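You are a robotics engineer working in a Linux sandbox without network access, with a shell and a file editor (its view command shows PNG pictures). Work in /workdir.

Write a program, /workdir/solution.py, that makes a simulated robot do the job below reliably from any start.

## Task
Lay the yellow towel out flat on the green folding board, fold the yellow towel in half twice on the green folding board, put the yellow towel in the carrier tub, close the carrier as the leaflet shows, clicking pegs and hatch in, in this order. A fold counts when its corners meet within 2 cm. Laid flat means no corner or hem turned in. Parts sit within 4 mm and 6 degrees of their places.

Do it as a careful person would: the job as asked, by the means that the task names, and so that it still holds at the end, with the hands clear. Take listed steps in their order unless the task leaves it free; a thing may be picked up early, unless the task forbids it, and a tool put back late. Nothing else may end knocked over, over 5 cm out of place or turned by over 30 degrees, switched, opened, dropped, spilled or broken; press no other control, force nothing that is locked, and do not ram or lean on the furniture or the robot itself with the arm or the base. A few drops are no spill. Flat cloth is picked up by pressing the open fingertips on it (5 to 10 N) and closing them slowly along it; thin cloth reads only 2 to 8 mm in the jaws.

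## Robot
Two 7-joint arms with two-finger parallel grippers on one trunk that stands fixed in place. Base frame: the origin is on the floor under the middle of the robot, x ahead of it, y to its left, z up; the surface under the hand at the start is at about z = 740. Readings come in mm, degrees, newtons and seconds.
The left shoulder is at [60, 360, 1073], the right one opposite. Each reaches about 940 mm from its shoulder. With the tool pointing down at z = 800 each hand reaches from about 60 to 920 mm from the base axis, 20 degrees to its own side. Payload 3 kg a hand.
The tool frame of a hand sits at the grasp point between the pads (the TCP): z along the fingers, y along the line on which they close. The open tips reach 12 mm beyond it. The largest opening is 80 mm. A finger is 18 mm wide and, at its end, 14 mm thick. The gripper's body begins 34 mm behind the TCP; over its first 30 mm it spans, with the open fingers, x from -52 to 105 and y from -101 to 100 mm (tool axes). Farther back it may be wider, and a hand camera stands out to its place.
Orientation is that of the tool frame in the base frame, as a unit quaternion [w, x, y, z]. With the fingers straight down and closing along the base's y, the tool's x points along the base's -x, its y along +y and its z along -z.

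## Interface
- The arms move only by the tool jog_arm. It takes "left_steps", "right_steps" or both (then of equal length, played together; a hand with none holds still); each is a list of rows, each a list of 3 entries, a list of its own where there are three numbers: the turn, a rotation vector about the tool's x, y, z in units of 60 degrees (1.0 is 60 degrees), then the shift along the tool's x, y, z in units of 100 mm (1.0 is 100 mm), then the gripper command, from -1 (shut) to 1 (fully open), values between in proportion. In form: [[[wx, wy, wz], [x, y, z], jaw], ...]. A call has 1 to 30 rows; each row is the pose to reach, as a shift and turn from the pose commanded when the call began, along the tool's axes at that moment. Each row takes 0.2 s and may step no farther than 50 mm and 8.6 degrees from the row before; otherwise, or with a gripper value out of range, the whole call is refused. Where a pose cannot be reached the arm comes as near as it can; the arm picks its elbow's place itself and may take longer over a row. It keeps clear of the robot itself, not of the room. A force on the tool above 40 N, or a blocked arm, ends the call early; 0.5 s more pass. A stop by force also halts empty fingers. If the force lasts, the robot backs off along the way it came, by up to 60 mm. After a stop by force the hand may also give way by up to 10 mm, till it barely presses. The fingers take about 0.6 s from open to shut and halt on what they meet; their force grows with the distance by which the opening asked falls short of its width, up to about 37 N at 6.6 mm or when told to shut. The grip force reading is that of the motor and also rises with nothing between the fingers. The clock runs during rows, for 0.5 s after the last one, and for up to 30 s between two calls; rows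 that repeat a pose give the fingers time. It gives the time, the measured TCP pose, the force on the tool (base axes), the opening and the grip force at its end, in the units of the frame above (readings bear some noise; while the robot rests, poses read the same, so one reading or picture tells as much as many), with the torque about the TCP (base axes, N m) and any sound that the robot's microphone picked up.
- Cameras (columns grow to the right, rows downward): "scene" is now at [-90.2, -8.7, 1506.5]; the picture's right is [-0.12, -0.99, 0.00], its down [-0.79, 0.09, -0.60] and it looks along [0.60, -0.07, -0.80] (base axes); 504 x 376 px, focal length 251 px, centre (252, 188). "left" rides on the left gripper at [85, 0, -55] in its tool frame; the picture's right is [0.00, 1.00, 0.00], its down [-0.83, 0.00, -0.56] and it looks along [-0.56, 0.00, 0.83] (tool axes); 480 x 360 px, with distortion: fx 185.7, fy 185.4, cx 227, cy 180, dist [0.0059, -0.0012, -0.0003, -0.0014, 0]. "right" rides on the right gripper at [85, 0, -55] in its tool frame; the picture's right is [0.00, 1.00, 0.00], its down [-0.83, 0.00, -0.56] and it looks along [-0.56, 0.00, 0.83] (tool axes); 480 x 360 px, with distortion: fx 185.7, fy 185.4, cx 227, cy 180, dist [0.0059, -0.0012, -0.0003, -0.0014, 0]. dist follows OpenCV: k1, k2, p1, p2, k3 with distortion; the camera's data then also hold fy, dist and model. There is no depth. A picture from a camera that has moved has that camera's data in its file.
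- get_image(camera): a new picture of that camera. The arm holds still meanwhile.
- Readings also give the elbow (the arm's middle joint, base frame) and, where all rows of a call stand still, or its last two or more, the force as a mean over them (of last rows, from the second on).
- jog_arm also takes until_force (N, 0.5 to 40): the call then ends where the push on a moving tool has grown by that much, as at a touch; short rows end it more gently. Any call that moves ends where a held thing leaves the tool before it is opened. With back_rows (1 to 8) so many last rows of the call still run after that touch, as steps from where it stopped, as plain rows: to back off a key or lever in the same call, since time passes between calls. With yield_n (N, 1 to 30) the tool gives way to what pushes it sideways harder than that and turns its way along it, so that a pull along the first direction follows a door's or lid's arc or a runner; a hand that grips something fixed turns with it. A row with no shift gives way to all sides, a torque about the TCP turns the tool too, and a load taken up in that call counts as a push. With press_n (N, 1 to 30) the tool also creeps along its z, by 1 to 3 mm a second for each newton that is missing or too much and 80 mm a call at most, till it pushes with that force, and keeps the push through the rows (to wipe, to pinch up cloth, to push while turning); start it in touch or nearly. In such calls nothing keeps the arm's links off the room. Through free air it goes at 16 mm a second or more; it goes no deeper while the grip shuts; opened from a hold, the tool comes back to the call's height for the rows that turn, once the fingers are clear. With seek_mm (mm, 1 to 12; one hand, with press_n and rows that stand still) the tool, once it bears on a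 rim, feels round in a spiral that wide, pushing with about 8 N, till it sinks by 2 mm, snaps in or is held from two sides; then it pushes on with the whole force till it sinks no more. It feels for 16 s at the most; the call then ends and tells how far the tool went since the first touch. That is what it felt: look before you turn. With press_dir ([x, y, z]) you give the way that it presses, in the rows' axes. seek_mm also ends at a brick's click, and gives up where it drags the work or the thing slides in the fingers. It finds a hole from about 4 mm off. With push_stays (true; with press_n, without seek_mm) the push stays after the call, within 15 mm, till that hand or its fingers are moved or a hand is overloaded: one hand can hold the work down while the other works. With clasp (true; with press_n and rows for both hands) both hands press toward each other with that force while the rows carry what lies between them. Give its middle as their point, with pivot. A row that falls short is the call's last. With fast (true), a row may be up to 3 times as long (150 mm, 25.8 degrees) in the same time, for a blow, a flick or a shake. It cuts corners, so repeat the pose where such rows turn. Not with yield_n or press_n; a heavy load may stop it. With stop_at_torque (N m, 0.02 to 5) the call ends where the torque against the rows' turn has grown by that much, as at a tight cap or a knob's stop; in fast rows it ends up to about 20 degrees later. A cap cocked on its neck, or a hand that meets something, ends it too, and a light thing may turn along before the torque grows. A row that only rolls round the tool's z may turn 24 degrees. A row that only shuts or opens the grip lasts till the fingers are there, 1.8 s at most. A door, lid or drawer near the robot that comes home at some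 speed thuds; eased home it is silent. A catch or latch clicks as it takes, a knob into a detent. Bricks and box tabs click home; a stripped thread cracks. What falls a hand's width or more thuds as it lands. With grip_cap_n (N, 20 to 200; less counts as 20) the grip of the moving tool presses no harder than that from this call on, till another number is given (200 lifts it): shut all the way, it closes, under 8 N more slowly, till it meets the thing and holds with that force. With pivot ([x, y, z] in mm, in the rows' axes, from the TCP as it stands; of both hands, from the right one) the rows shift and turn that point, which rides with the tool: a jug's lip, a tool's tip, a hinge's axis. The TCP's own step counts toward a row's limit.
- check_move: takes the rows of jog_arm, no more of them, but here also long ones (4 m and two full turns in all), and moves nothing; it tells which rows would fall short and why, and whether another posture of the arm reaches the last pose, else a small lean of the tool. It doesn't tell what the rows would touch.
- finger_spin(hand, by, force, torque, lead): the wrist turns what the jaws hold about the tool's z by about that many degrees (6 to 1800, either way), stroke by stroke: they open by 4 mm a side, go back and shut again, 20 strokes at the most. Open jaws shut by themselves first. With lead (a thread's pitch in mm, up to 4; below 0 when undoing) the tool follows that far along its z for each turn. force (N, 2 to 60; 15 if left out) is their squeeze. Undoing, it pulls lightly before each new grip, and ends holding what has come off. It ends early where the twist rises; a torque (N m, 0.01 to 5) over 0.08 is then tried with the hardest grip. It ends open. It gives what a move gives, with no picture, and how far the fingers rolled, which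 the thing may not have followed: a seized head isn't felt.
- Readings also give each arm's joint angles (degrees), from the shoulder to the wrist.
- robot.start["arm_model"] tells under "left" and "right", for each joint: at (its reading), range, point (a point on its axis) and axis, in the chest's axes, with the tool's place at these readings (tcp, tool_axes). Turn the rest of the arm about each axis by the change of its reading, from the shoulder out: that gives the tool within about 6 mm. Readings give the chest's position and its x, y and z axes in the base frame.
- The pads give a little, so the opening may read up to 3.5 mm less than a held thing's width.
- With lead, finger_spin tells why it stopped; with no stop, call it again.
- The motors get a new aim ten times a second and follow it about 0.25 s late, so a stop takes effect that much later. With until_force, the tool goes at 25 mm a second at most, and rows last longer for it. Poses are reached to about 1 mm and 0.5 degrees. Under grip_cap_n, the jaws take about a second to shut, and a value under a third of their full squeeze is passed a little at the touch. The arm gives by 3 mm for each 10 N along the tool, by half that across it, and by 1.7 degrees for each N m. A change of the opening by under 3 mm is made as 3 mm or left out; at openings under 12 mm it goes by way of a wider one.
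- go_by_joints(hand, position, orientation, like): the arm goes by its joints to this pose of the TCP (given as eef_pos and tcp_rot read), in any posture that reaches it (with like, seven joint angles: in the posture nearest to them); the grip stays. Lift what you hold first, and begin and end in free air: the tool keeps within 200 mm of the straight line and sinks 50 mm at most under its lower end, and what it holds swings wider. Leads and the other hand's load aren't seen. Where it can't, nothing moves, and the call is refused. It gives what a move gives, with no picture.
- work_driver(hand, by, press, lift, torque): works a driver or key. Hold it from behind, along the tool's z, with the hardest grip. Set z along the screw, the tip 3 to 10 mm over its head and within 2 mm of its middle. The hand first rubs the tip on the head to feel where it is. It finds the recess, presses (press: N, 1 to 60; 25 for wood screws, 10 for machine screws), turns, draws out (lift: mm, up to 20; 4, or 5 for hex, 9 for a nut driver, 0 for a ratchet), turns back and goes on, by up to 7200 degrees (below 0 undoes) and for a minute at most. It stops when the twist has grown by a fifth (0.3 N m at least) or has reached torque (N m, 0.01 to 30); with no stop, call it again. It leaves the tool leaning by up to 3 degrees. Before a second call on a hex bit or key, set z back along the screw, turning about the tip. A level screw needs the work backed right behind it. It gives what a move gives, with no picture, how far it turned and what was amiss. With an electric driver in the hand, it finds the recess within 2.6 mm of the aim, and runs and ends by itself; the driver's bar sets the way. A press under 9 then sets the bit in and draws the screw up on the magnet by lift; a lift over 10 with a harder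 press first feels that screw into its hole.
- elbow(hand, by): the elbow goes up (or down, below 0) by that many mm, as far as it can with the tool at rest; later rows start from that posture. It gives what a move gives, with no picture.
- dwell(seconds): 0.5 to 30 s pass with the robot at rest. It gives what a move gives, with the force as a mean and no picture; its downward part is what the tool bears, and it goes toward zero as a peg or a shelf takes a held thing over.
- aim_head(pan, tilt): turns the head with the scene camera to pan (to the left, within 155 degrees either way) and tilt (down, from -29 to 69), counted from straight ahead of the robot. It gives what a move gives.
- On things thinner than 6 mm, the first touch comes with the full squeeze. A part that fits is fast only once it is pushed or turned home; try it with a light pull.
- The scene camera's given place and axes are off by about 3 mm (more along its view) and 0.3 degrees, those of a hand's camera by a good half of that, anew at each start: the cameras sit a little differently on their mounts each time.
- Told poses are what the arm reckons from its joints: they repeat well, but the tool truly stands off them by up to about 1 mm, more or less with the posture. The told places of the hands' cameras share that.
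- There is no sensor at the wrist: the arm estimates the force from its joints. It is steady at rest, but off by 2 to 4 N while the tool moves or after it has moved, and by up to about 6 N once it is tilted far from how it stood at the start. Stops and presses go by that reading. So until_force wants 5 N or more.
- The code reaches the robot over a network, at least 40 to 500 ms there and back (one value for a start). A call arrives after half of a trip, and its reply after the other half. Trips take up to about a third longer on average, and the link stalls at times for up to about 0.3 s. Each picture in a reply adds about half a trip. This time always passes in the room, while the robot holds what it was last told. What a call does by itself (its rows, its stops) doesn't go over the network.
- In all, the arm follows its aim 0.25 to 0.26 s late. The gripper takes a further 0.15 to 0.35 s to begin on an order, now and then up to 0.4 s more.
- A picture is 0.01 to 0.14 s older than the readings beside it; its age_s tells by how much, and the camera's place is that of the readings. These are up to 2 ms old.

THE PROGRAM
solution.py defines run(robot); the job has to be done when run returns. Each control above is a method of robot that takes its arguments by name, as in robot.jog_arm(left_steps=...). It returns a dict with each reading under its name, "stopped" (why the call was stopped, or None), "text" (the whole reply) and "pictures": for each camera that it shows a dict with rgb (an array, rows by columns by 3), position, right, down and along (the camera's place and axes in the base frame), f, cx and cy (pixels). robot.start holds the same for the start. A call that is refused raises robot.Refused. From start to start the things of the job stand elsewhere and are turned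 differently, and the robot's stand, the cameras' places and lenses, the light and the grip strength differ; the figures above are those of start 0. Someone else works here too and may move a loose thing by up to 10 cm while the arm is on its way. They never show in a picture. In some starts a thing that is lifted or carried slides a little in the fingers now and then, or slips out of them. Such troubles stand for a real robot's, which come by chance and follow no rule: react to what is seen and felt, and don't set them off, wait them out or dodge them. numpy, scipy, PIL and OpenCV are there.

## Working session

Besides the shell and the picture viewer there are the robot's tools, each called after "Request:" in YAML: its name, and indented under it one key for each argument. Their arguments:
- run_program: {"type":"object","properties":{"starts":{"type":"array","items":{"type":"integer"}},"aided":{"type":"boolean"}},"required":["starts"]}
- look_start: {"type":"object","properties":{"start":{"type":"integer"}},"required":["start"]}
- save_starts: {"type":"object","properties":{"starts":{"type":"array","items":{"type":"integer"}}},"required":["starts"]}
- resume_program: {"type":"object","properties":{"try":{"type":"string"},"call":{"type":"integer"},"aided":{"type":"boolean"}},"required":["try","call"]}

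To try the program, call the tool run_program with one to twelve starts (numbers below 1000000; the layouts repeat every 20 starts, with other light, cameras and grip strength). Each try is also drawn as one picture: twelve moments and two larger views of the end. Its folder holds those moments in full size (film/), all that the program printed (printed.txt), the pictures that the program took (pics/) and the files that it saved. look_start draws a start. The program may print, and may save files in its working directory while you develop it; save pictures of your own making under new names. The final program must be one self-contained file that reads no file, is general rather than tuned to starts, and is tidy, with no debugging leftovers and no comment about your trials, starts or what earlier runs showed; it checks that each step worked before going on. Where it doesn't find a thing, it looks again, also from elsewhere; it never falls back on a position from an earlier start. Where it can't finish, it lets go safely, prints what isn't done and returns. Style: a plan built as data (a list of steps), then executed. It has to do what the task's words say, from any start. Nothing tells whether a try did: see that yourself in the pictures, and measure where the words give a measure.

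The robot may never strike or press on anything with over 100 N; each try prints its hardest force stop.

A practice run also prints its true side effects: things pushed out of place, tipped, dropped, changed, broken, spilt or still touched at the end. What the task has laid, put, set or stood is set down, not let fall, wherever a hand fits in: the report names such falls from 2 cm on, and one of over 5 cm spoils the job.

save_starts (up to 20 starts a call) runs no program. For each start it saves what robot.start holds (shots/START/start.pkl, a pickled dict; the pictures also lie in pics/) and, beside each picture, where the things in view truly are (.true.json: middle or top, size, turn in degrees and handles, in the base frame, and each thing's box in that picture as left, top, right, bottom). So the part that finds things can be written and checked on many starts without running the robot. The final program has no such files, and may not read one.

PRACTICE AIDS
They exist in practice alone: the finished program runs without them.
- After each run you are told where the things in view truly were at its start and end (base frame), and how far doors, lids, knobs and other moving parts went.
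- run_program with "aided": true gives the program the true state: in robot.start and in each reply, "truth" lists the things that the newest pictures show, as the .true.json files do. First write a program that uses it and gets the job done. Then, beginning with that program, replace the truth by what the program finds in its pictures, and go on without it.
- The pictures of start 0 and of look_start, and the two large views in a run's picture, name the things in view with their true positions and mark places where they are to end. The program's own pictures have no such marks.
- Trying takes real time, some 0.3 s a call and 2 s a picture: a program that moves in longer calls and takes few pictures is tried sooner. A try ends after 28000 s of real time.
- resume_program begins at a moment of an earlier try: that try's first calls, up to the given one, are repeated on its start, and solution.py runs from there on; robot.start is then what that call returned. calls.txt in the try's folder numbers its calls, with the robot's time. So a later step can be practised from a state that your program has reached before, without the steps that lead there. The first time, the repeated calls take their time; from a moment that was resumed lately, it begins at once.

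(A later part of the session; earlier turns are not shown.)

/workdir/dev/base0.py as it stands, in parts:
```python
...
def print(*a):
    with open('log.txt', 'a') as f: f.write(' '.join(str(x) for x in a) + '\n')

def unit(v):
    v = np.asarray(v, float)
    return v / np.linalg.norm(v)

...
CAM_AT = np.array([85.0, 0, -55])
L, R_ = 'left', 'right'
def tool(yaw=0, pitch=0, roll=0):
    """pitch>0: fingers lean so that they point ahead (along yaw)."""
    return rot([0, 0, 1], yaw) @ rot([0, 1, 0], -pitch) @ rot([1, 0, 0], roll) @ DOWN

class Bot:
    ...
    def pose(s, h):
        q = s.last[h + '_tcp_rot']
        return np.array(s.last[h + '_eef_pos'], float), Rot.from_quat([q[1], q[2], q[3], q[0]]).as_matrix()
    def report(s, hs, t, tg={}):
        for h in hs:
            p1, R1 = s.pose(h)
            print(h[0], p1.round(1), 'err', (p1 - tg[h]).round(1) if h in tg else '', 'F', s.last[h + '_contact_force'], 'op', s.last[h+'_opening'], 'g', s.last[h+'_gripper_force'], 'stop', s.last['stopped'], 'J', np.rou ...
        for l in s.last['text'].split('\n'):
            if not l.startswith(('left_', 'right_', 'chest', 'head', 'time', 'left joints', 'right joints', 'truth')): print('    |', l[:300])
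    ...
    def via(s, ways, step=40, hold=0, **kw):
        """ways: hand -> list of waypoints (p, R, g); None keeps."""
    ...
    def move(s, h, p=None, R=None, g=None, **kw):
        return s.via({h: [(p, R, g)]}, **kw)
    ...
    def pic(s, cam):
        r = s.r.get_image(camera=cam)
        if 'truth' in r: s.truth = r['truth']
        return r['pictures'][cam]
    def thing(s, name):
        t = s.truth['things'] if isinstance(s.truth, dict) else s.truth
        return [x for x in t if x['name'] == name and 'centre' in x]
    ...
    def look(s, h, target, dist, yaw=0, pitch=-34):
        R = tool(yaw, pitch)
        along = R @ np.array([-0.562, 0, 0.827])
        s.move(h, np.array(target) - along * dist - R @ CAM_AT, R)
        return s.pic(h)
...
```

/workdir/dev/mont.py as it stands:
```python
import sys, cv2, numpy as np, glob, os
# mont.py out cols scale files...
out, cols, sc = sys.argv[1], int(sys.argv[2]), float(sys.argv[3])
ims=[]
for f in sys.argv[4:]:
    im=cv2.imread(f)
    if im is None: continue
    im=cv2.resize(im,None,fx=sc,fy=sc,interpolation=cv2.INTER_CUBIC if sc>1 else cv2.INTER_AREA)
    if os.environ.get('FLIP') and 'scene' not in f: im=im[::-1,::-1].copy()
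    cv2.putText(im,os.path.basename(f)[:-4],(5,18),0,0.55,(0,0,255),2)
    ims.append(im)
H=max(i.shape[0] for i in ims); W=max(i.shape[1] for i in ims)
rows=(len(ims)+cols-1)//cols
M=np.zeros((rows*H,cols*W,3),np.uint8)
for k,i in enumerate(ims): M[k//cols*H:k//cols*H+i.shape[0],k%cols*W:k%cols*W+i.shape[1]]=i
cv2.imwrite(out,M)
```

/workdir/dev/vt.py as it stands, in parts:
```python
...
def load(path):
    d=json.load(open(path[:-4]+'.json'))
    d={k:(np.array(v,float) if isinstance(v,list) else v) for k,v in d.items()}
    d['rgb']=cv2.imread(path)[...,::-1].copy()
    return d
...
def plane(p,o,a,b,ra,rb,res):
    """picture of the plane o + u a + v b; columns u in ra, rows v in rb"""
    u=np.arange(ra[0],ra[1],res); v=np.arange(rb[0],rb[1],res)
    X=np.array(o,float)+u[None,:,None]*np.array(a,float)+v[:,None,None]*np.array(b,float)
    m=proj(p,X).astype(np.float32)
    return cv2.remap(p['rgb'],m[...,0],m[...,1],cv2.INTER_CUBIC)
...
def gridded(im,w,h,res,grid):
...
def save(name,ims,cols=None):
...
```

```bash
cd /workdir; ls runs/002_start0/pics/*.png | tr '\n' ' '; python3 - <<'E'
import json
d=json.load(open('/workdir/shots/0/pics/000_scene.true.json'))
t=d['things'] if isinstance(d,dict) else d
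for x in t: print(x)
E
FLIP=1 python3 dev/mont.py v/a.png 4 0.75 $(ls runs/002_start0/pics/*.png | grep -v /000_ | head -16)
```

```text
runs/002_start0/pics/000_left.png runs/002_start0/pics/000_right.png runs/002_start0/pics/000_scene.png runs/002_start0/pics/005_left.png runs/002_start0/pics/007_left.png runs/002_start0/pics/009_left.png runs/002_start0/pics/012_left.png runs/002_start0/pics/014_left.png runs/002_start0/pics/016_left.png runs/002_start0/pics/019_left.png runs/002_start0/pics/022_left.png runs/002_start0/pics/025_left.png runs/002_start0/pics/027_left.png runs/002_start0/pics/030_left.png runs/002_start0/pics/032_left.png runs/002_start0/pics/035_left.png runs/002_start0/pics/037_left.png runs/002_start0/pics/041_right.png runs/002_start0/pics/043_right.png runs/002_start0/pics/046_right.png runs/002_start0/pics/050_right.png runs/002_start0/pics/052_right.png runs/002_start0/pics/055_scene.png {'name': 'yellow towel', 'centre': [444.0, 5.0, 764.0], 'corners': [[315.0, 69.0, 764.0], [322.0, -129.0, 759.0], [580.0, -128.0, 759.0], [565.0, 176.0, 759.0]], 'top_z': 794.0, 'own_corners': [[580.0, -128.0, 759.0], [565.0, 176.0, 759.0], [404.0, 37.0, 764.0], [322.0, -129.0, 759.0]], 'lies_open': 0.77, 'box': [186, 161, 274, 230]}
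{'name': 'green folding board', 'top': [422.0, -27.0, 756.0], 'size': [400.0, 290.0], 'yaw': 90.0}
{'name': 'carrier tub', 'top': [448.0, 328.0, 744.0], 'size': [190.0, 250.0], 'yaw': -90.0}
{'name': 'carrier cover', 'centre': [465.0, -421.0, 795.0], 'size': [204.0, 318.0, 110.0], 'yaw': 179.0, 'tilt': 0, 'foot_top_z': [740.0, 850.0], 'box': [301, 151, 393, 209]}
{'name': 'drinking bottle', 'centre': [643.0, 28.0, 757.0], 'size': [34.0, 34.0, 92.0], 'yaw': 43.0, 'tilt': 90, 'foot_top_z': [740.0, 774.0], 'box': [215, 149, 234, 165]}
{'name': 'cover peg', 'centre': [653.0, 325.0, 750.0], 'size': [20.0, 20.0, 35.0], 'yaw': 34.0, 'tilt': 90, 'foot_top_z': [740.0, 760.0], 'box': [149, 161, 156, 168]}
{'name': 'cover peg', 'centre': [649.0, 112.0, 750.0], 'size': [20.0, 20.0, 35.0], 'yaw': 96.0, 'tilt': 90, 'foot_top_z': [740.0, 760.0], 'box': [199, 157, 208, 162]}
{'name': 'feeding hatch', 'centre': [657.0, -285.0, 776.0], 'size': [56.0, 56.0, 28.0], 'yaw': 102.0, 'tilt': 0, 'foot_top_z': [762.0, 789.0], 'box': [291, 143, 305, 153]}
{'name': 'peg block', 'centre': [635.0, 213.0, 751.0], 'size': [100.0, 56.0, 22.0], 'yaw': -90.0, 'tilt': 0, 'foot_top_z': [740.0, 762.0], 'box': [165, 157, 192, 172]}
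{'name': 'carrier tub', 'centre': [448.0, 328.0, 771.0], 'size': [196.0, 318.0, 62.0], 'yaw': -90.0, 'tilt': 0, 'foot_top_z': [740.0, 802.0], 'box': [100, 165, 174, 243]}
{'name': 'bottle block', 'centre': [650.0, -253.0, 757.0], 'size': [140.0, 64.0, 34.0], 'yaw': -78.0, 'tilt': 0, 'foot_top_z': [740.0, 774.0], 'box': [272, 142, 309, 163]}
{'name': 'leaflet', 'centre': [813.0, 35.0, 873.0], 'size': [420.0, 193.0, 265.0], 'yaw': -90.0, 'tilt': 0, 'foot_top_z': [740.0, 1005.0], 'box': [159, 71, 270, 152]}
{'name': 'green folding board', 'centre': [422.0, -27.0, 748.0], 'size': [410.0, 300.0, 16.0], 'yaw': -90.0, 'tilt': 0, 'foot_top_z': [740.0, 756.0], 'box': [183, 166, 307, 247]}
```

View /workdir/v/a.png

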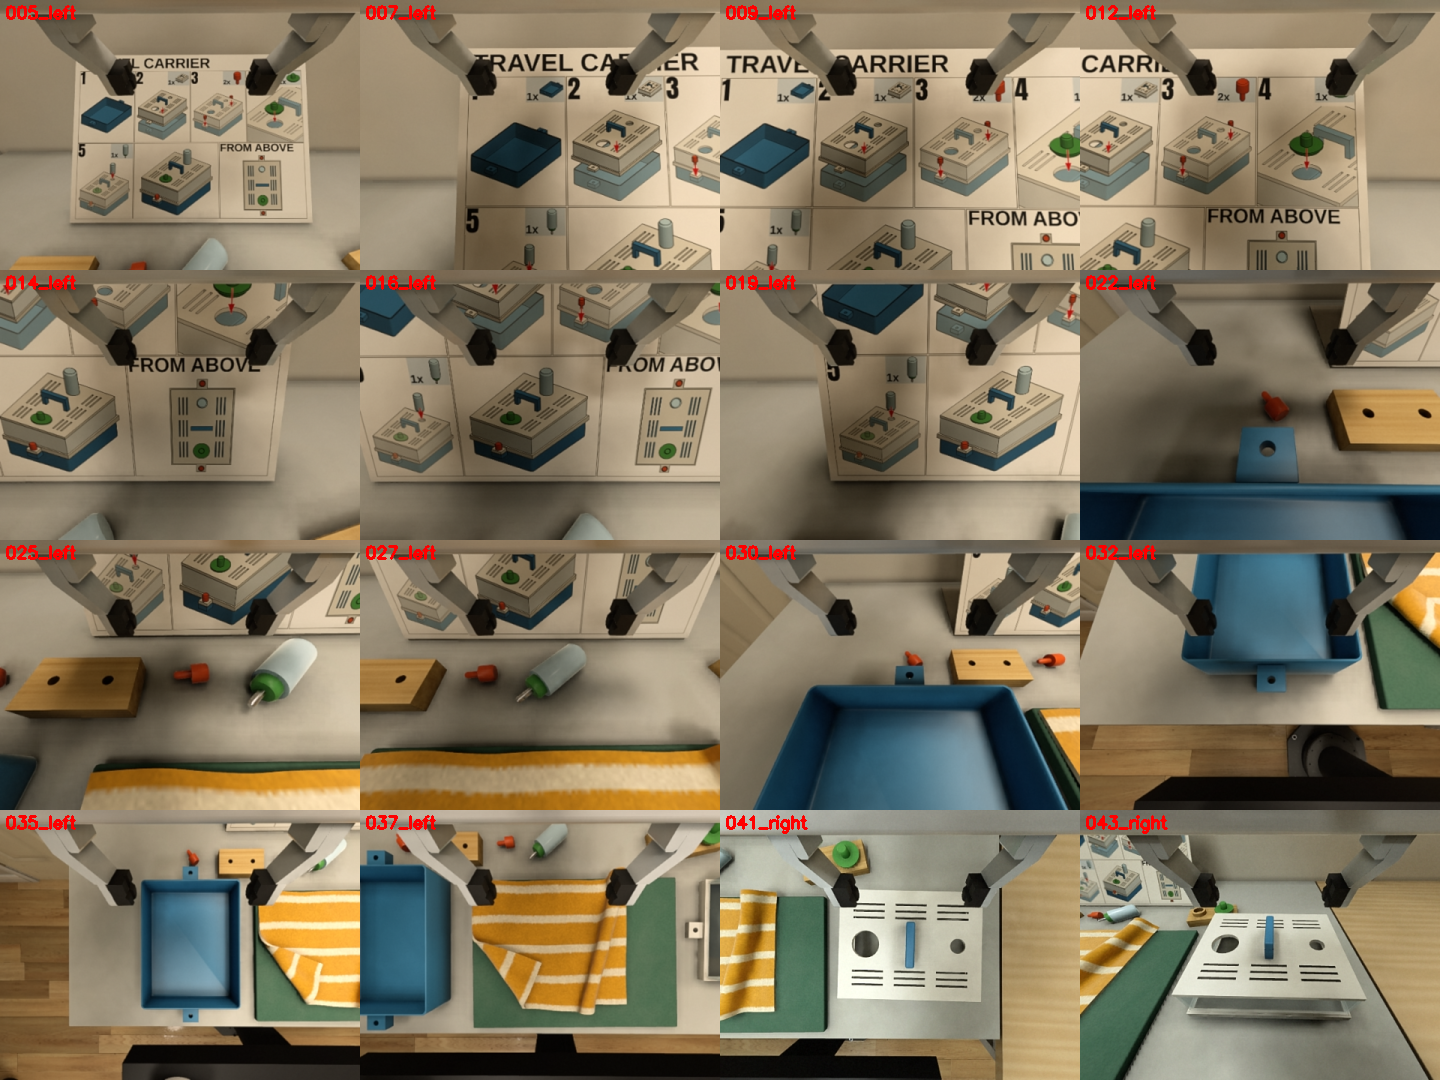

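```bash
cd /workdir; FLIP=1 python3 dev/mont.py v/a.png 2 1.4 runs/002_start0/pics/04[36]_right.png runs/002_start0/pics/05[02]_right.png; python3 - <<'E'
import pickle, numpy as np
np.set_printoptions(precision=3,suppress=True)
for n in (0,7):
    s=pickle.load(open(f'/workdir/shots/{n}/start.pkl','rb'))
    print(s['arm_model']['left']); print(s['chest position'], s['chest axes'])
print(s.keys())
E
```

```text
{'at': [4.62, 5.75, 3.71, 122.81, -0.43, 51.37, 8.68], 'range': [[-164.0, 164.0], [-99.0, 99.0], [-164.0, 164.0], [6.0, 174.0], [-164.0, 164.0], [-33.0, 179.0], [-209.0, 119.0]], 'point': [[60.0, 360.0, 0.0], [60.0, 360.0, 0.0], [91.6, 357.4, 314.4], [172.8, 345.5, 306.2], [520.6, 293.5, 131.4], [520.6, 293.5, 131.4], [607.8, 280.3, 24.5]], 'axis': [[0.0, 0.0, -1.0], [0.0806, 0.9967, 0.0], [-0.0999, 0.0081, -0.995], [0.1447, 0.9895, -0.0065], [-0.7732, 0.1172, 0.6232], [0.1494, 0.9888, -0.0006], [-0.0013, 0.0008, 1.0]], 'slides': [False, False, False, False, False, False, False], 'tcp': [607.9, 280.2, -75.5], 'tool_axes': [[-1.0, -0.0015, -0.0013], [-0.0015, 1.0, -0.0008], [0.0013, -0.0008, -1.0]]}
[-0.0, 0.1, 1073.1] [[1.0, 0.0, 0.0], [0.0, 1.0, 0.0], [0.0, 0.0, 1.0]]
{'at': [5.06, -22.63, 6.96, 144.81, 3.16, 57.66, 9.79], 'range': [[-164.0, 164.0], [-99.0, 99.0], [-164.0, 164.0], [6.0, 174.0], [-164.0, 164.0], [-33.0, 179.0], [-209.0, 119.0]], 'point': [[60.0, 360.0, 0.0], [60.0, 360.0, 0.0], [-61.1, 370.7, 291.7], [13.3, 354.1, 323.2], [375.8, 286.9, 187.7], [375.8, 286.9, 187.7], [462.6, 271.9, 80.7]], 'axis': [[0.0, 0.0, -1.0], [0.0883, 0.9961, 0.0], [0.3833, -0.034, -0.923], [0.199, 0.9789, 0.0466], [-0.833, 0.1439, 0.5342], [0.1703, 0.9854, 0.0], [-0.0009, 0.0001, 1.0]], 'slides': [False, False, False, False, False, False, False], 'tcp': [462.7, 271.8, -19.3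], 'tool_axes': [[-1.0, 0.0002, -0.0009], [0.0002, 1.0, -0.0001], [0.0009, -0.0001, -1.0]]}
[-0.1, -0.0, 1073.2] [[1.0, 0.0, 0.0], [0.0, 1.0, 0.0], [0.0, 0.0, 1.0]]
dict_keys(['stopped', 'text', 'time', 'left_eef_pos', 'left_tcp_rot', 'left_contact_force', 'left_wrist_torque', 'left_opening', 'left_gripper_force', 'left_joint angles', 'left_elbow', 'right_eef_pos', 'right_tcp_rot', 'right_contact_force', 'right_wrist_torque', 'right_opening', 'right_gripper_force', 'right_joint angles', 'right_elbow', 'chest position', 'chest axes', 'head pan, tilt', 'pictures', 'arm_model'])
```

View /workdir/v/a.png

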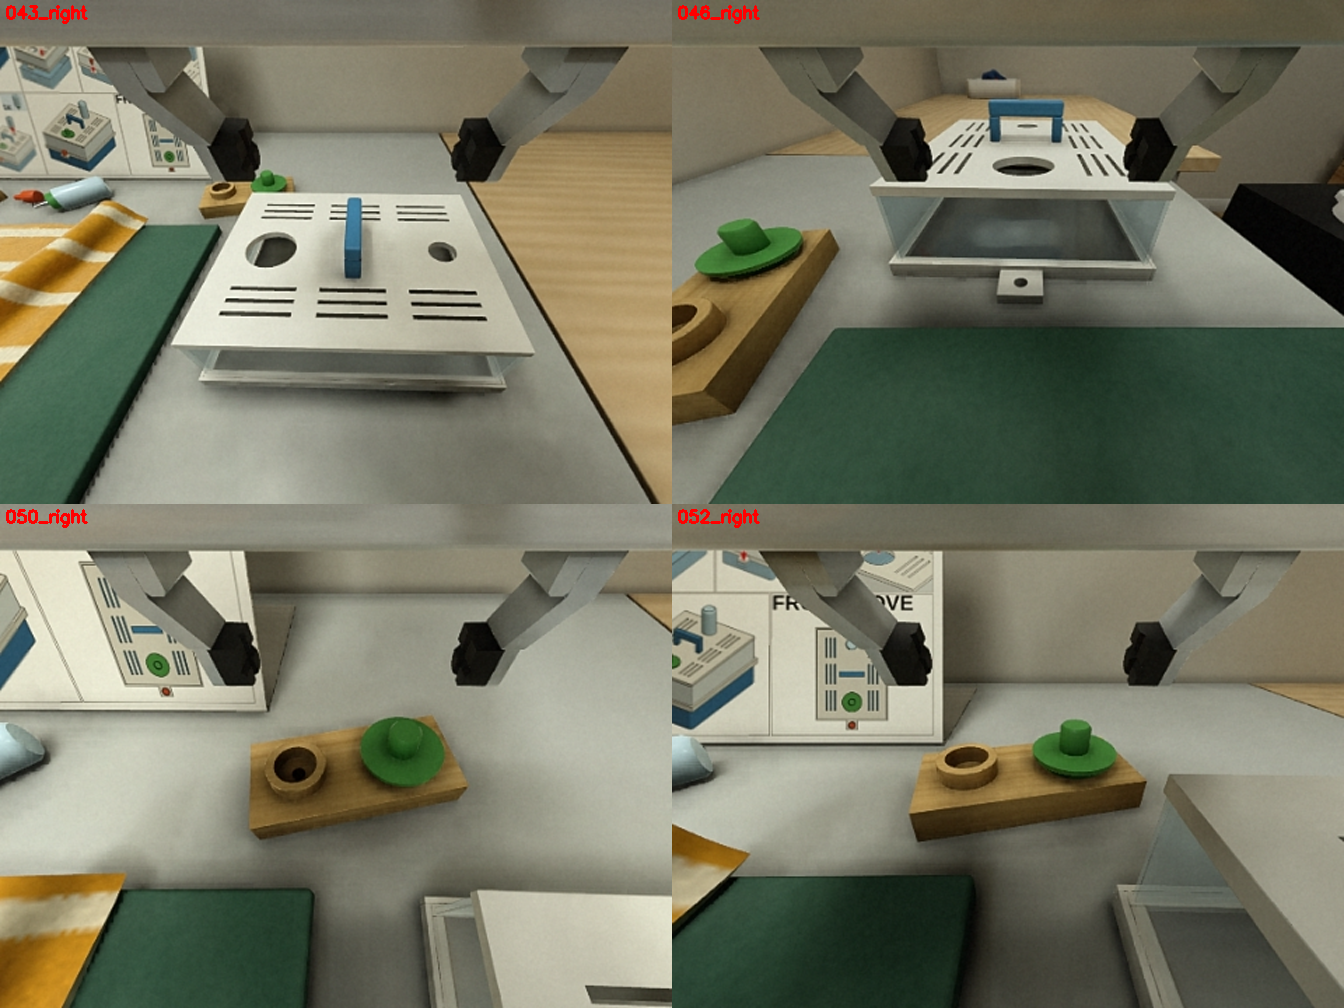

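```bash
cd /workdir; python3 - <<'E'
import json, glob, pickle
for n in range(20):
    d=json.load(open(f'/workdir/shots/{n}/pics/000_scene.true.json'))
    t=d['things'] if isinstance(d,dict) else d
    s=pickle.load(open(f'/workdir/shots/{n}/start.pkl','rb'))
    o=[]
    for nm,sh in (('carrier tub','tub'),('green folding board','brd'),('carrier cover','cov'),('cover peg','peg'),('drinking bottle','bot'),('bottle block','blk'),('feeding hatch','hat'),('leaflet','lf')):
        for x in t:
            if x['name']==nm and 'centre' in x:
                o.append(f"{sh}({x['centre'][0]:.0f},{x['centre'][1]:.0f}|{x['yaw']:.0f}{'' if x['tilt'] in (0,90) else ' t%d'%x['tilt']}{'U' if sh=='bot' and x['tilt']==0 else ''})")
    print(n,' '.join(o), 'L',[round(v) for v in s['left_eef_pos']],'R',[round(v) for v in s['right_eef_pos']])
E
```

```text
0 tub(448,328|-90) brd(422,-27|-90) cov(465,-421|179) peg(653,325|34) peg(649,112|96) bot(643,28|43) blk(650,-253|-78) hat(657,-285|102) lf(813,35|-90) L [608, 280, 998] R [591, -160, 1049]
1 tub(548,278|-90) brd(533,-50|-90) cov(488,-441|-1) peg(838,141|162) peg(725,-134|121) bot(801,-411|103) blk(741,-246|-83) hat(745,-279|97) L [566, 205, 996] R [470, -253, 1053]
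2 tub(598,428|-90) brd(588,98|-90) cov(598,-237|-90) peg(837,356|-93) peg(813,236|-111) bot(780,149|172) blk(790,-117|-87) hat(791,-150|93) L [429, 286, 1004] R [577, -129, 1060]
3 tub(498,228|-90) brd(470,-97|-91) cov(474,-508|-167) peg(694,270|6) peg(772,200|0) bot(687,-255|-97U) blk(683,-293|-97) hat(679,-325|83) lf(847,-102|-87) L [564, 231, 1088] R [501, -280, 1016]
4 tub(548,278|-90) brd(525,-53|-88) cov(505,-450|102) peg(756,49|151) peg(740,-13|-149) bot(766,-143|57) blk(748,-287|-86) hat(751,-320|94) L [519, 206, 1091] R [559, -335, 1032]
5 tub(598,428|-90) brd(588,98|-90) cov(614,-295|4) peg(819,424|-57) peg(803,-2|-20) bot(777,82|-166) blk(789,-123|-88) hat(790,-156|92) L [446, 317, 1017] R [543, -169, 1058]
6 tub(548,228|-90) brd(538,-102|-90) cov(553,-537|-176) peg(774,193|43) peg(741,-111|-50) bot(743,16|135) blk(750,-323|-87) hat(751,-356|93) lf(921,-74|-87) L [638, 166, 1054] R [622, -274, 994]
7 tub(548,428|-90) brd(526,98|-91) cov(616,-346|-83) peg(781,198|-135) peg(772,418|138) bot(783,76|-34) blk(757,-67|-77) hat(764,-99|103) L [463, 272, 1054] R [505, -136, 1084]
8 tub(448,428|-90) brd(438,98|-90) cov(437,-243|-91) peg(702,370|-170) peg(649,187|-170) bot(635,-87|-90U) blk(635,-125|-90) hat(635,-158|90) lf(802,29|-95) L [464, 293, 1004] R [484, -39, 1008]
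9 tub(448,278|-90) brd(434,-47|-91) cov(445,-463|-88) peg(639,-18|143) peg(668,57|-6) bot(634,-127|137) blk(636,-261|-88) hat(638,-294|92) lf(819,-80|-90) L [592, 190, 1087] R [594, -338, 1014]
10 tub(498,278|-90) brd(481,-53|-89) cov(502,-449|-174) peg(694,-33|-150) peg(767,145|22) bot(690,-158|116) blk(701,-282|-93) hat(700,-315|87) lf(866,-141|-94) L [573, 176, 995] R [541, -255, 1068]
11 tub(498,328|-90) brd(488,-2|-90) cov(498,-337|-90) peg(702,114|134) peg(690,29|-80) bot(781,-300|166) blk(685,-217|-90) hat(685,-250|90) lf(847,24|-90) L [639, 200, 1077] R [553, -221, 1086]
12 tub(598,378|-90) brd(569,47|-90) cov(594,-311|-88) peg(833,81|85) peg(849,354|71) bot(766,85|-18) blk(807,-136|-90) hat(807,-169|90) L [537, 290, 1076] R [524, -154, 1047]
13 tub(448,328|-90) brd(433,7|-91) cov(435,-386|175) peg(665,61|-74) peg(638,-62|-62) bot(640,-365|-96) blk(644,-209|-86) hat(646,-242|94) lf(813,-38|-86) L [579, 244, 1077] R [596, -300, 1031]
14 tub(548,428|-90) brd(538,98|-90) cov(537,-267|-94) peg(783,55|1) peg(735,-28|-106) bot(741,155|-9) blk(759,-155|-94) hat(756,-188|86) lf(921,78|-89) L [518, 264, 1008] R [626, -112, 1061]
15 tub(448,228|-90) brd(438,-102|-90) cov(430,-466|-90) peg(641,229|-73) peg(636,-13|-28) bot(630,-101|175) blk(635,-317|-90) hat(635,-350|90) lf(799,-202|-85) L [648, 192, 1018] R [512, -247, 1048]
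16 tub(498,228|-90) brd(482,-107|-91) cov(493,-453|-91) peg(710,-73|44) peg(692,22|-47) bot(734,-164|-4) blk(685,-317|-90) hat(685,-350|90) lf(849,-30|-90) L [548, 158, 1006] R [534, -351, 1057]
17 tub(448,328|-90) brd(419,1|-89) cov(430,-334|-91) peg(619,-54|20) peg(628,2|-57) bot(728,-259|53) blk(635,-217|-90) hat(635,-250|90) lf(818,34|-88) L [592, 256, 1019] R [571, -216, 1087]
18 tub(498,378|-90) brd(478,46|-89) cov(498,-287|-90) peg(669,173|-178) peg(743,284|-67) bot(687,54|-3) blk(739,-180|-124) hat(721,-207|56) lf(874,134|-89) L [580, 314, 1081] R [594, -183, 1000]
19 tub(548,278|-90) brd(529,-61|-90) cov(536,-394|-92) peg(743,63|177) peg(721,-102|-34) bot(792,-394|-50) blk(735,-267|-90) hat(735,-300|90) lf(906,-53|-96) L [597, 122, 1037] R [544, -374, 1026]
```

```bash
cd /workdir/dev; cat > e8.py <<'E'
def cam_pose(eye, target, up=(0,0,1)):
    """tool pose that puts the hand camera at eye looking at target; the fingers' side is `up`."""
    a = unit(np.array(target, float) - eye)
    u = unit(np.array(up, float) - a * np.dot(up, a))
    A = np.array([-0.562, 0, 0.827]); U = np.array([-0.827, 0, -0.562])
    R = np.column_stack([a, u, np.cross(a, u)]) @ np.column_stack([A, U, np.cross(A, U)]).T
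    return np.array(eye) - R @ CAM_AT, R
def go(b, h, p, R):
    q = Rot.from_matrix(R).as_quat()
    t = time.time()
    try:
        b.last = b.r.go_by_joints(hand=h, position=list(map(float, p)), orientation=[q[3], q[0], q[1], q[2]])
        b.report([h], t, {h: np.array(p)})
    except b.r.Refused as e:
        print('REFUSED', e); b.move(h, p, R)
def run(robot):
    b = Bot(robot)
    b.move(R_, [520, -100, 1000], tool(0), 80)
    b.move(L, [520, 250, 1000], tool(0), 80)
    for eye in ([520, 180, 1034], [520, 180, 1100], [520, 150, 930]):
        go(b, L, *cam_pose(eye, [520, -100, 1040]))
        b.pic(L)
    go(b, L, *cam_pose([520, 180, 1034], [520, -100, 1040]))
    b.move(R_, R=tool(-90)); b.pic(L)
    b.move(R_, g=0, hold=3); b.pic(L); b.pic(R_)
    b.move(R_, R=tool(0), g=20, hold=3); b.pic(L); b.pic(R_)
    go(b, L, [520, 450, 1050], tool(0))
    c = b.thing('carrier cover')[0]; tub = b.thing('carrier tub')[0]
    yaw = (c['yaw'] + 90) % 180 - 90
    p = np.array([*c['centre'][:2], 842.0])
    b.via({R_: [(p + [0, 0, 120], tool(yaw), 50), (p + [0, 0, 30],)]}); b.pic(R_)
    b.move(R_, p, step=15); b.pic(R_)
    b.move(R_, g=0, hold=4); b.pic(R_)
    b.move(R_, p + [0, 0, 130], step=20); b.pic(R_); b.pic('scene'); print(b.thing('carrier cover'))
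    turn = (-90 - c['yaw'] + 180) % 360 - 180
    q = np.array([*tub['centre'][:2], 842.0 + 52])
    b.move(R_, q + [0, 0, 60], tool(yaw + turn), step=25); b.pic(R_); b.pic('scene'); print(b.thing('carrier cover'))
    b.move(R_, q + [0, 0, 20], step=15); b.pic(R_)
    b.move(R_, q + [0, 0, -6], step=3, until_force=8); b.pic(R_); print(b.thing('carrier cover'))
    b.move(R_, g=50, hold=3); b.pic(R_); print(b.thing('carrier cover'))
    b.move(R_, q + [0, 0, 100]); b.move(R_, [450, -300, 1000], tool(0), 80)
    b.look(L, q * [1, 1, 0] + [0, 0, 862], 220)
    print(b.thing('carrier cover'), b.thing('carrier tub'))
    x, y = q[:2]
    for eye, tg in (([x + 150, y + 200, 900], [x + 130, y, 830]), ([x + 146, y + 170, 960], [x + 146, y, 800]), ([x + 200, y + 20, 1000], [x + 140, y, 820]), ([x - 20, y + 260, 900], [x, y, 830])):
        p, R = cam_pose(eye, tg, (0, -0.5, 1))
        b.move(L, b.pose(L)[0] * [1, 1, 0] + [0, 0, 1040])
        go(b, L, p * [1, 1, 0] + [0, 0, 1040], R)
        b.move(L, p, step=20)
        b.pic(L)
E
cat base0.py e8.py > ../solution.py
```

```text
(no output)
```

Request:
run_program:
  starts: [15]
  aided: true

```text
start 15: the program ran to its end; ended at 75 s after 56 calls; force stops 0; side effects: none; picture: runs/009_start15/film.png
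truly, at the start (base frame, mm): yellow towel middle [435.0, -76.0, 764.0], its own corners [[565.0, -215.0, 759.0], [562.0, 90.0, 759.0], [396.0, -42.0, 764.0], [307.0, -206.0, 759.0]], 76% lying open; green folding board top [438.0, -102.0, 756.0], turned 90.0 degrees; carrier tub top [448.0, 228.0, 744.0], turned -90.0 degrees; carrier cover middle [430.0, -466.0, 795.0], turned -90.0 degrees; drinking bottle middle [630.0, -101.0, 757.0], turned 175.0 degrees; cover peg middle [641.0, 229.0, 750.0], turned -73.0 degrees; cover peg middle [636.0, -13.0, 750.0], turned -28.0 degrees; feeding hatch middle [635.0, -350.0, 776.0], turned 90.0 degrees; peg block middle [635.0, 113.0, 751.0], turned -90.0 degrees; bottle block middle [635.0, -317.0, 757.0], turned -90.0 degrees; carrier tub middle [448.0, 228.0, 771.0], turned -90.0 degrees; green folding board middle [438.0, -102.0, 748.0], turned -90.0 degrees; leaflet middle [799.0, -202.0, 873.0], turned -85.0 degrees
truly, at the end (base frame, mm): yellow towel middle [435.0, -76.0, 764.0], its own corners [[565.0, -215.0, 759.0], [562.0, 90.0, 759.0], [396.0, -42.0, 764.0], [307.0, -206.0, 759.0]], 76% lying open; green folding board top [438.0, -102.0, 756.0], turned 90.0 degrees; carrier cover middle [448.0, 227.0, 848.0], turned -90.0 degrees; drinking bottle middle [630.0, -101.0, 757.0], turned 175.0 degrees; cover peg middle [641.0, 229.0, 750.0], turned -73.0 degrees; cover peg middle [636.0, -13.0, 750.0], turned -28.0 degrees; feeding hatch middle [635.0, -350.0, 776.0], turned 90.0 degrees; carrier tub middle [448.0, 228.0, 771.0], turned -90.0 degrees; bottle block middle [635.0, -317.0, 757.0], turned -90.0 degrees; green folding board middle [438.0, -102.0, 748.0], turned -90.0 degrees; peg block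 middle [635.0, 113.0, 751.0], turned -90.0 degrees; leaflet middle [799.0, -202.0, 873.0], turned -85.0 degrees
```

```bash
cd /workdir; cut -c1-250 runs/009_start15/log.txt; FLIP=1 python3 dev/mont.py v/a.png 4 0.9 $(ls runs/009_start15/pics/*.png | grep -v -e /000_ -e scene)
```

```text
r [520.3 -99.8 999.6] err [ 0.3  0.2 -0.4] F [1.4, -1.9, 0.2] op 79.9 g 0.0 stop None J [14, 2, 16, 128, -1, 51, 30] t 1.4 r 0.7
l [519.6 250.1 999.4] err [-0.4  0.1 -0.6] F [0.3, 0.6, 0.7] op 79.9 g 0.1 stop None J [10, -8, 3, 139, 1, 48, 13] t 2.7 r 0.7
l [ 520.4   87.8 1075.2] err [ 0.4  0.2 -0.2] F [2.9, -1.9, -1.5] op 79.9 g 0.0 stop None J [23, -6, -5, 134, 71, 57, -118] t 6.5 r 1.9
l [ 520.    79.9 1119.4] err [ 0.  -0.7  0.4] F [2.1, -1.7, 0.1] op 79.9 g 0.1 stop None J [17, -10, 4, 130, 53, 55, -99] t 7.8 r 0.7
l [ 520.2   80.2 1003.9] err [ 0.2 -0.3  0.3] F [2.5, -2.9, 0.2] op 79.9 g 0.0 stop None J [9, 8, 4, 136, 94, 74, -144] t 9.7 r 1.0
l [ 520.3   88.  1075. ] err [ 0.3  0.4 -0.4] F [1.9, -1.2, -0.7] op 79.9 g 0.1 stop None J [12, -6, 6, 134, 72, 58, -118] t 11.2 r 0.7
r [ 520.7 -100.7  999.5] err [ 0.8 -1.1 -0.3] F [-0.1, 0.4, -0.2] op 79.9 g 0.0 stop None J [113, 38, -91, 125, 44, 64, 90] t 16.5 r 2.7
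r [ 520.3 -100.1  999.8] err [-0.4  0.6  0.3] F [0.2, 0.2, -1.1] op 0.0 g 28.3 stop None J [113, 38, -91, 125, 43, 64, 89] t 18.6 r 0.9
r [ 520.2 -100.1  999.7] err [-0.1  0.  -0.1] F [1.5, -1.0, 1.1] op 19.9 g 0.1 stop None J [112, 17, -85, 127, 21, 54, 14] t 22.3 r 2.2
l [ 519.9  450.2 1050.1] err [-0.1  0.2  0.1] F [0.5, -1.3, -0.2] op 79.9 g 0.1 stop None J [-40, -14, 28, 135, 8, 57, -17] t 25.6 r 2.4
r [ 428.6 -465.7  871.1] err [-1.4  0.3 -0.9] F [0.5, -1.2, -0.4] op 49.9 g 0.0 stop None J [91, 14, -101, 158, 31, 28, 52] t 29.3 r 2.7
r [ 429.7 -466.   841.7] err [-0.3  0.  -0.3] F [2.2, -1.0, 0.3] op 49.9 g 0.0 stop None J [62, 10, -72, 158, 27, 21, 55] t 30.4 r 0.6
r [ 430.7 -465.8  842.3] err [1.  0.2 0.6] F [1.1, -0.5, -0.2] op 13.9 g 35.9 stop None J [62, 10, -72, 158, 27, 21, 55] t 32.8 r 2.0
r [ 429.7 -465.1  972.1] err [-0.3  0.9  0.1] F [-0.2, -0.3, -3.1] op 13.9 g 36.4 stop None J [110, 33, -124, 154, 35, 52, 48] t 34.9 r 2.0
[{'name': 'carrier cover', 'centre': [429.0, -466.0, 925.0], 'size': [204.0, 318.0, 110.0], 'yaw': -90.0, 'tilt': 0, 'foot_top_z': [870.0, 980.0]}]
r [449.5 226.7 951. ] err [ 1.5 -1.3 -3. ] F [0.9, -0.9, -2.4] op 13.9 g 36.0 stop None J [104, 61, -71, 83, 58, 77, 119] t 41.2 r 5.6
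[{'name': 'carrier cover', 'centre': [449.0, 226.0, 904.0], 'size': [204.0, 318.0, 110.0], 'yaw': -90.0, 'tilt': 0, 'foot_top_z': [848.0, 960.0]}]
r [447.5 228.8 914.2] err [-0.5  0.8  0.2] F [1.3, -0.8, -1.9] op 13.9 g 35.8 stop None J [103, 63, -69, 84, 60, 74, 118] t 42.5 r 1.0
r [447.7 228.1 895.1] err [-0.3  0.1  7.1] F [1.5, 0.3, -1.6] op 13.9 g 36.1 stop stopped in row 9 (right hand): the force on the tool changed by as much as was asked; the commanded pose now lies on the row's line, as far along as the tool got J [103
    | stopped in row 9 (right hand): the force on the tool changed by as much as was asked; the commanded pose now lies on the row's line, as far along as the tool got
[{'name': 'carrier cover', 'centre': [448.0, 227.0, 848.0], 'size': [204.0, 318.0, 110.0], 'yaw': -90.0, 'tilt': 0, 'foot_top_z': [793.0, 903.0]}]
r [447.7 228.2 895.1] err [0.  0.1 0. ] F [1.3, -0.2, 0.8] op 49.9 g 0.1 stop None J [103, 65, -68, 85, 62, 73, 117] t 46.9 r 1.0
[{'name': 'carrier cover', 'centre': [448.0, 227.0, 848.0], 'size': [204.0, 318.0, 110.0], 'yaw': -90.0, 'tilt': 0, 'foot_top_z': [793.0, 903.0]}]
r [447.3 228.4 994. ] err [-0.7  0.4  0. ] F [1.3, -1.4, -0.7] op 49.9 g 0.1 stop None J [104, 62, -77, 81, 60, 84, 119] t 48.1 r 0.6
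r [ 449.3 -300.1  998.9] err [-0.7 -0.1 -1.1] F [0.0, 1.0, 0.2] op 79.9 g 0.1 stop None J [132, 36, -124, 150, 36, 58, -19] t 51.5 r 1.7
l [486.7 227.7 988.3] err [-0.2 -0.3 -0.5] F [0.9, -0.9, -1.4] op 79.9 g 0.0 stop None J [-26, 11, 42, 119, 2, 86, 16] t 53.4 r 0.9
[{'name': 'carrier cover', 'centre': [448.0, 227.0, 848.0], 'size': [204.0, 318.0, 110.0], 'yaw': -90.0, 'tilt': 0, 'foot_top_z': [793.0, 903.0]}] [{'name': 'carrier tub', 'centre': [448.0, 228.0, 771.0], 'size': [196.0, 318.0, 62.0], 'yaw': -90.0, '
l [ 486.8  227.8 1040.4] err [0.1 0.1 0.4] F [0.5, -0.3, -1.7] op 79.9 g 0.0 stop None J [-26, 6, 41, 115, 4, 92, 15] t 54.6 r 0.6
l [ 589.3  327.7 1040.1] err [-0.4  0.4  0.1] F [1.0, -1.6, 0.6] op 79.9 g 0.3 stop None J [-18, 5, 11, 120, 37, 71, -118] t 58.5 r 2.0
l [590.1 326.7 906.7] err [ 0.4 -0.6  0.2] F [1.6, -0.8, 0.6] op 79.9 g 0.0 stop None J [-17, 17, 11, 124, 40, 56, -127] t 60.4 r 1.2
l [ 590.   326.9 1039.5] err [-0.1  0.2 -0.5] F [2.5, -0.3, -0.2] op 79.9 g 0.1 stop None J [-18, 5, 10, 120, 36, 71, -118] t 61.9 r 0.7
l [ 593.7  302.9 1040.5] err [-0.3 -0.2  0.5] F [2.0, -0.7, 1.1] op 79.9 g 0.1 stop None J [-12, 0, 14, 124, 15, 57, -96] t 63.2 r 0.7
l [594.1 302.8 924.7] err [ 0.1 -0.3 -0.1] F [1.7, -1.4, -0.2] op 79.9 g 0.0 stop None J [-11, 10, 14, 130, 16, 41, -99] t 64.9 r 0.9
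l [ 593.9  304.  1039.6] err [-0.2  1.2 -0.4] F [0.3, 0.0, -0.4] op 79.9 g 0.1 stop None J [-11, 0, 14, 124, 15, 57, -96] t 66.2 r 0.6
l [ 602.3  203.2 1039.9] err [-0.  -0.4 -0.1] F [2.4, -0.9, -0.5] op 79.9 g 0.0 stop None J [26, 11, -4, 109, -22, 73, -90] t 68.0 r 1.0
l [602.  204.4 921.6] err [-0.3  0.8  0.3] F [0.5, -0.2, 0.0] op 79.9 g 0.1 stop None J [25, 20, -3, 115, -24, 59, -84] t 69.7 r 0.9
l [ 602.2  203.9 1039.9] err [ 0.2 -0.5 -0.1] F [0.6, -0.8, -1.8] op 79.9 g 0.1 stop None J [25, 10, -2, 109, -22, 73, -90] t 71.0 r 0.6
l [ 434.   388.  1040.4] err [-0.3  0.1  0.4] F [2.6, -1.2, 0.0] op 79.9 g 0.1 stop None J [28, -33, -47, 151, 20, 59, -111] t 73.0 r 1.2
l [434.3 388.  913.8] err [-0.   0.1 -0. ] F [1.1, -0.9, 2.1] op 79.9 g 0.1 stop None J [47, -14, -67, 155, 38, 47, -134] t 74.9 r 1.0
```

View /workdir/v/a.png

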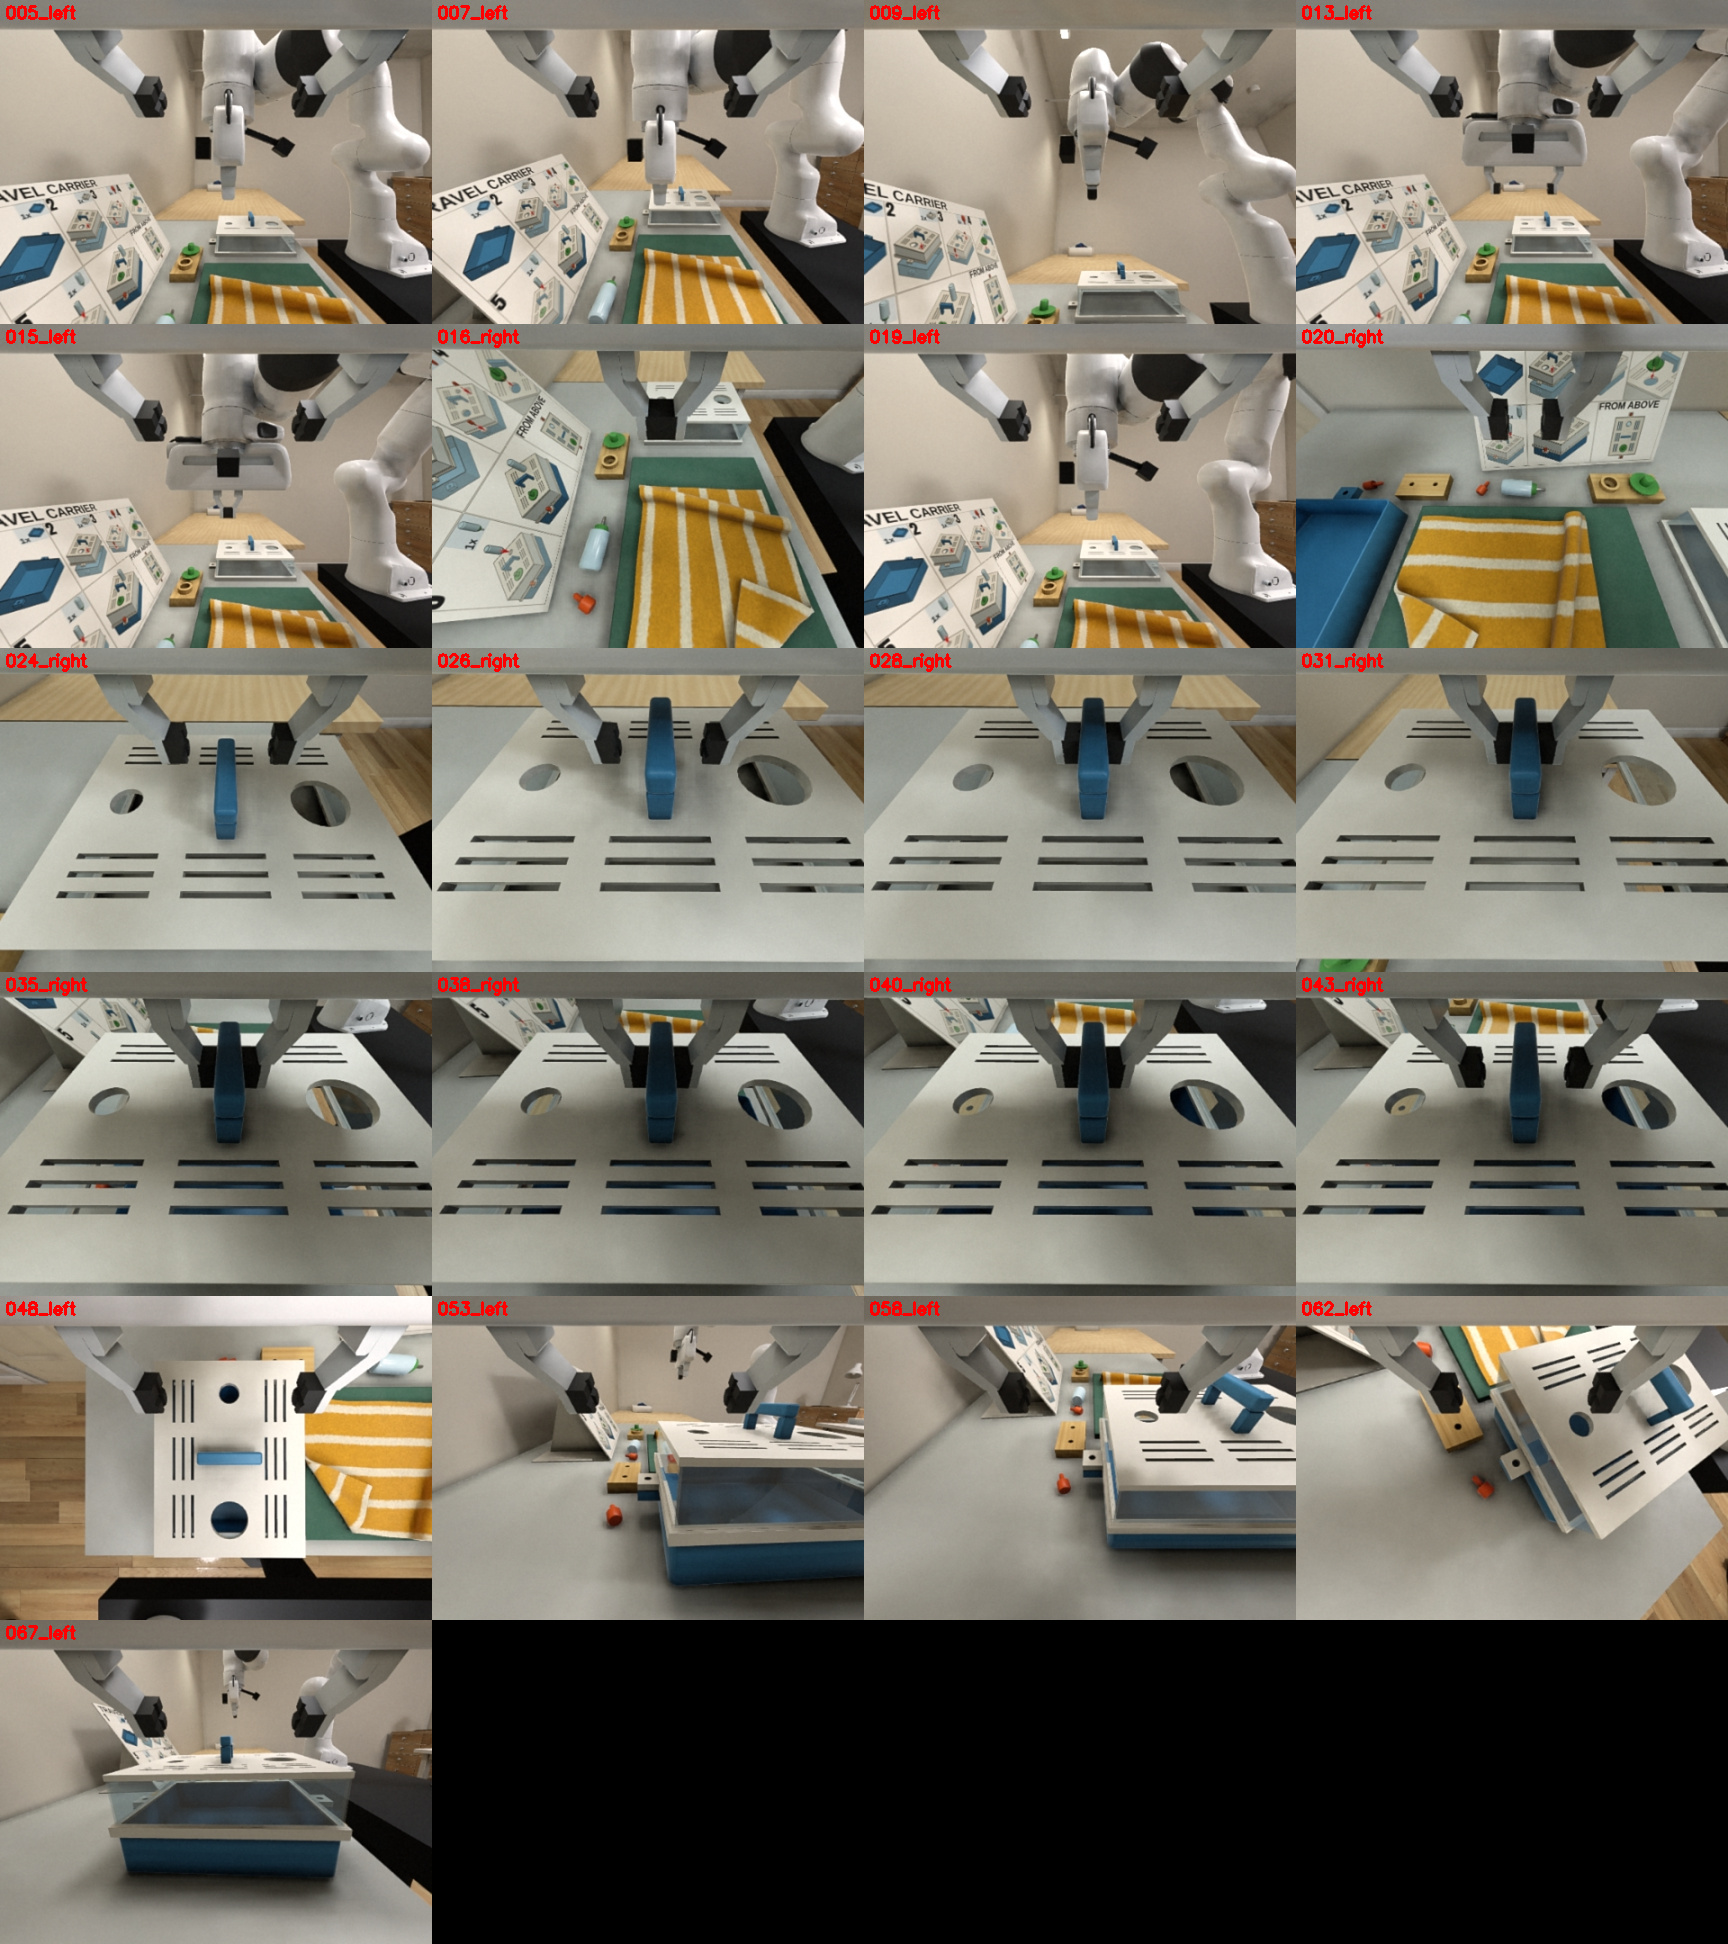

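```bash
cd /workdir/dev; cat > m2.py <<'E'
from vt import *
d='/workdir/runs/009_start15/pics/'
p=load(d+'005_left.png'); q=load(d+'013_left.png')
# side view: plane y=-100 ; tcp (520.3,-99.8,999.6)
a=gridded(plane(p,[520.3,-99.8,1049.6],[-1,0,0],[0,0,-1],(-120,120),(-100,80),0.4).copy(),120,100,0.4,10)
b=gridded(plane(q,[520.7,-100.7,1049.5],[-1,0,0],[0,0,-1],(-120,120),(-100,80),0.4).copy(),120,100,0.4,10)
save('a',[a,b])
E
python3 m2.py
```

```text
(no output)
```

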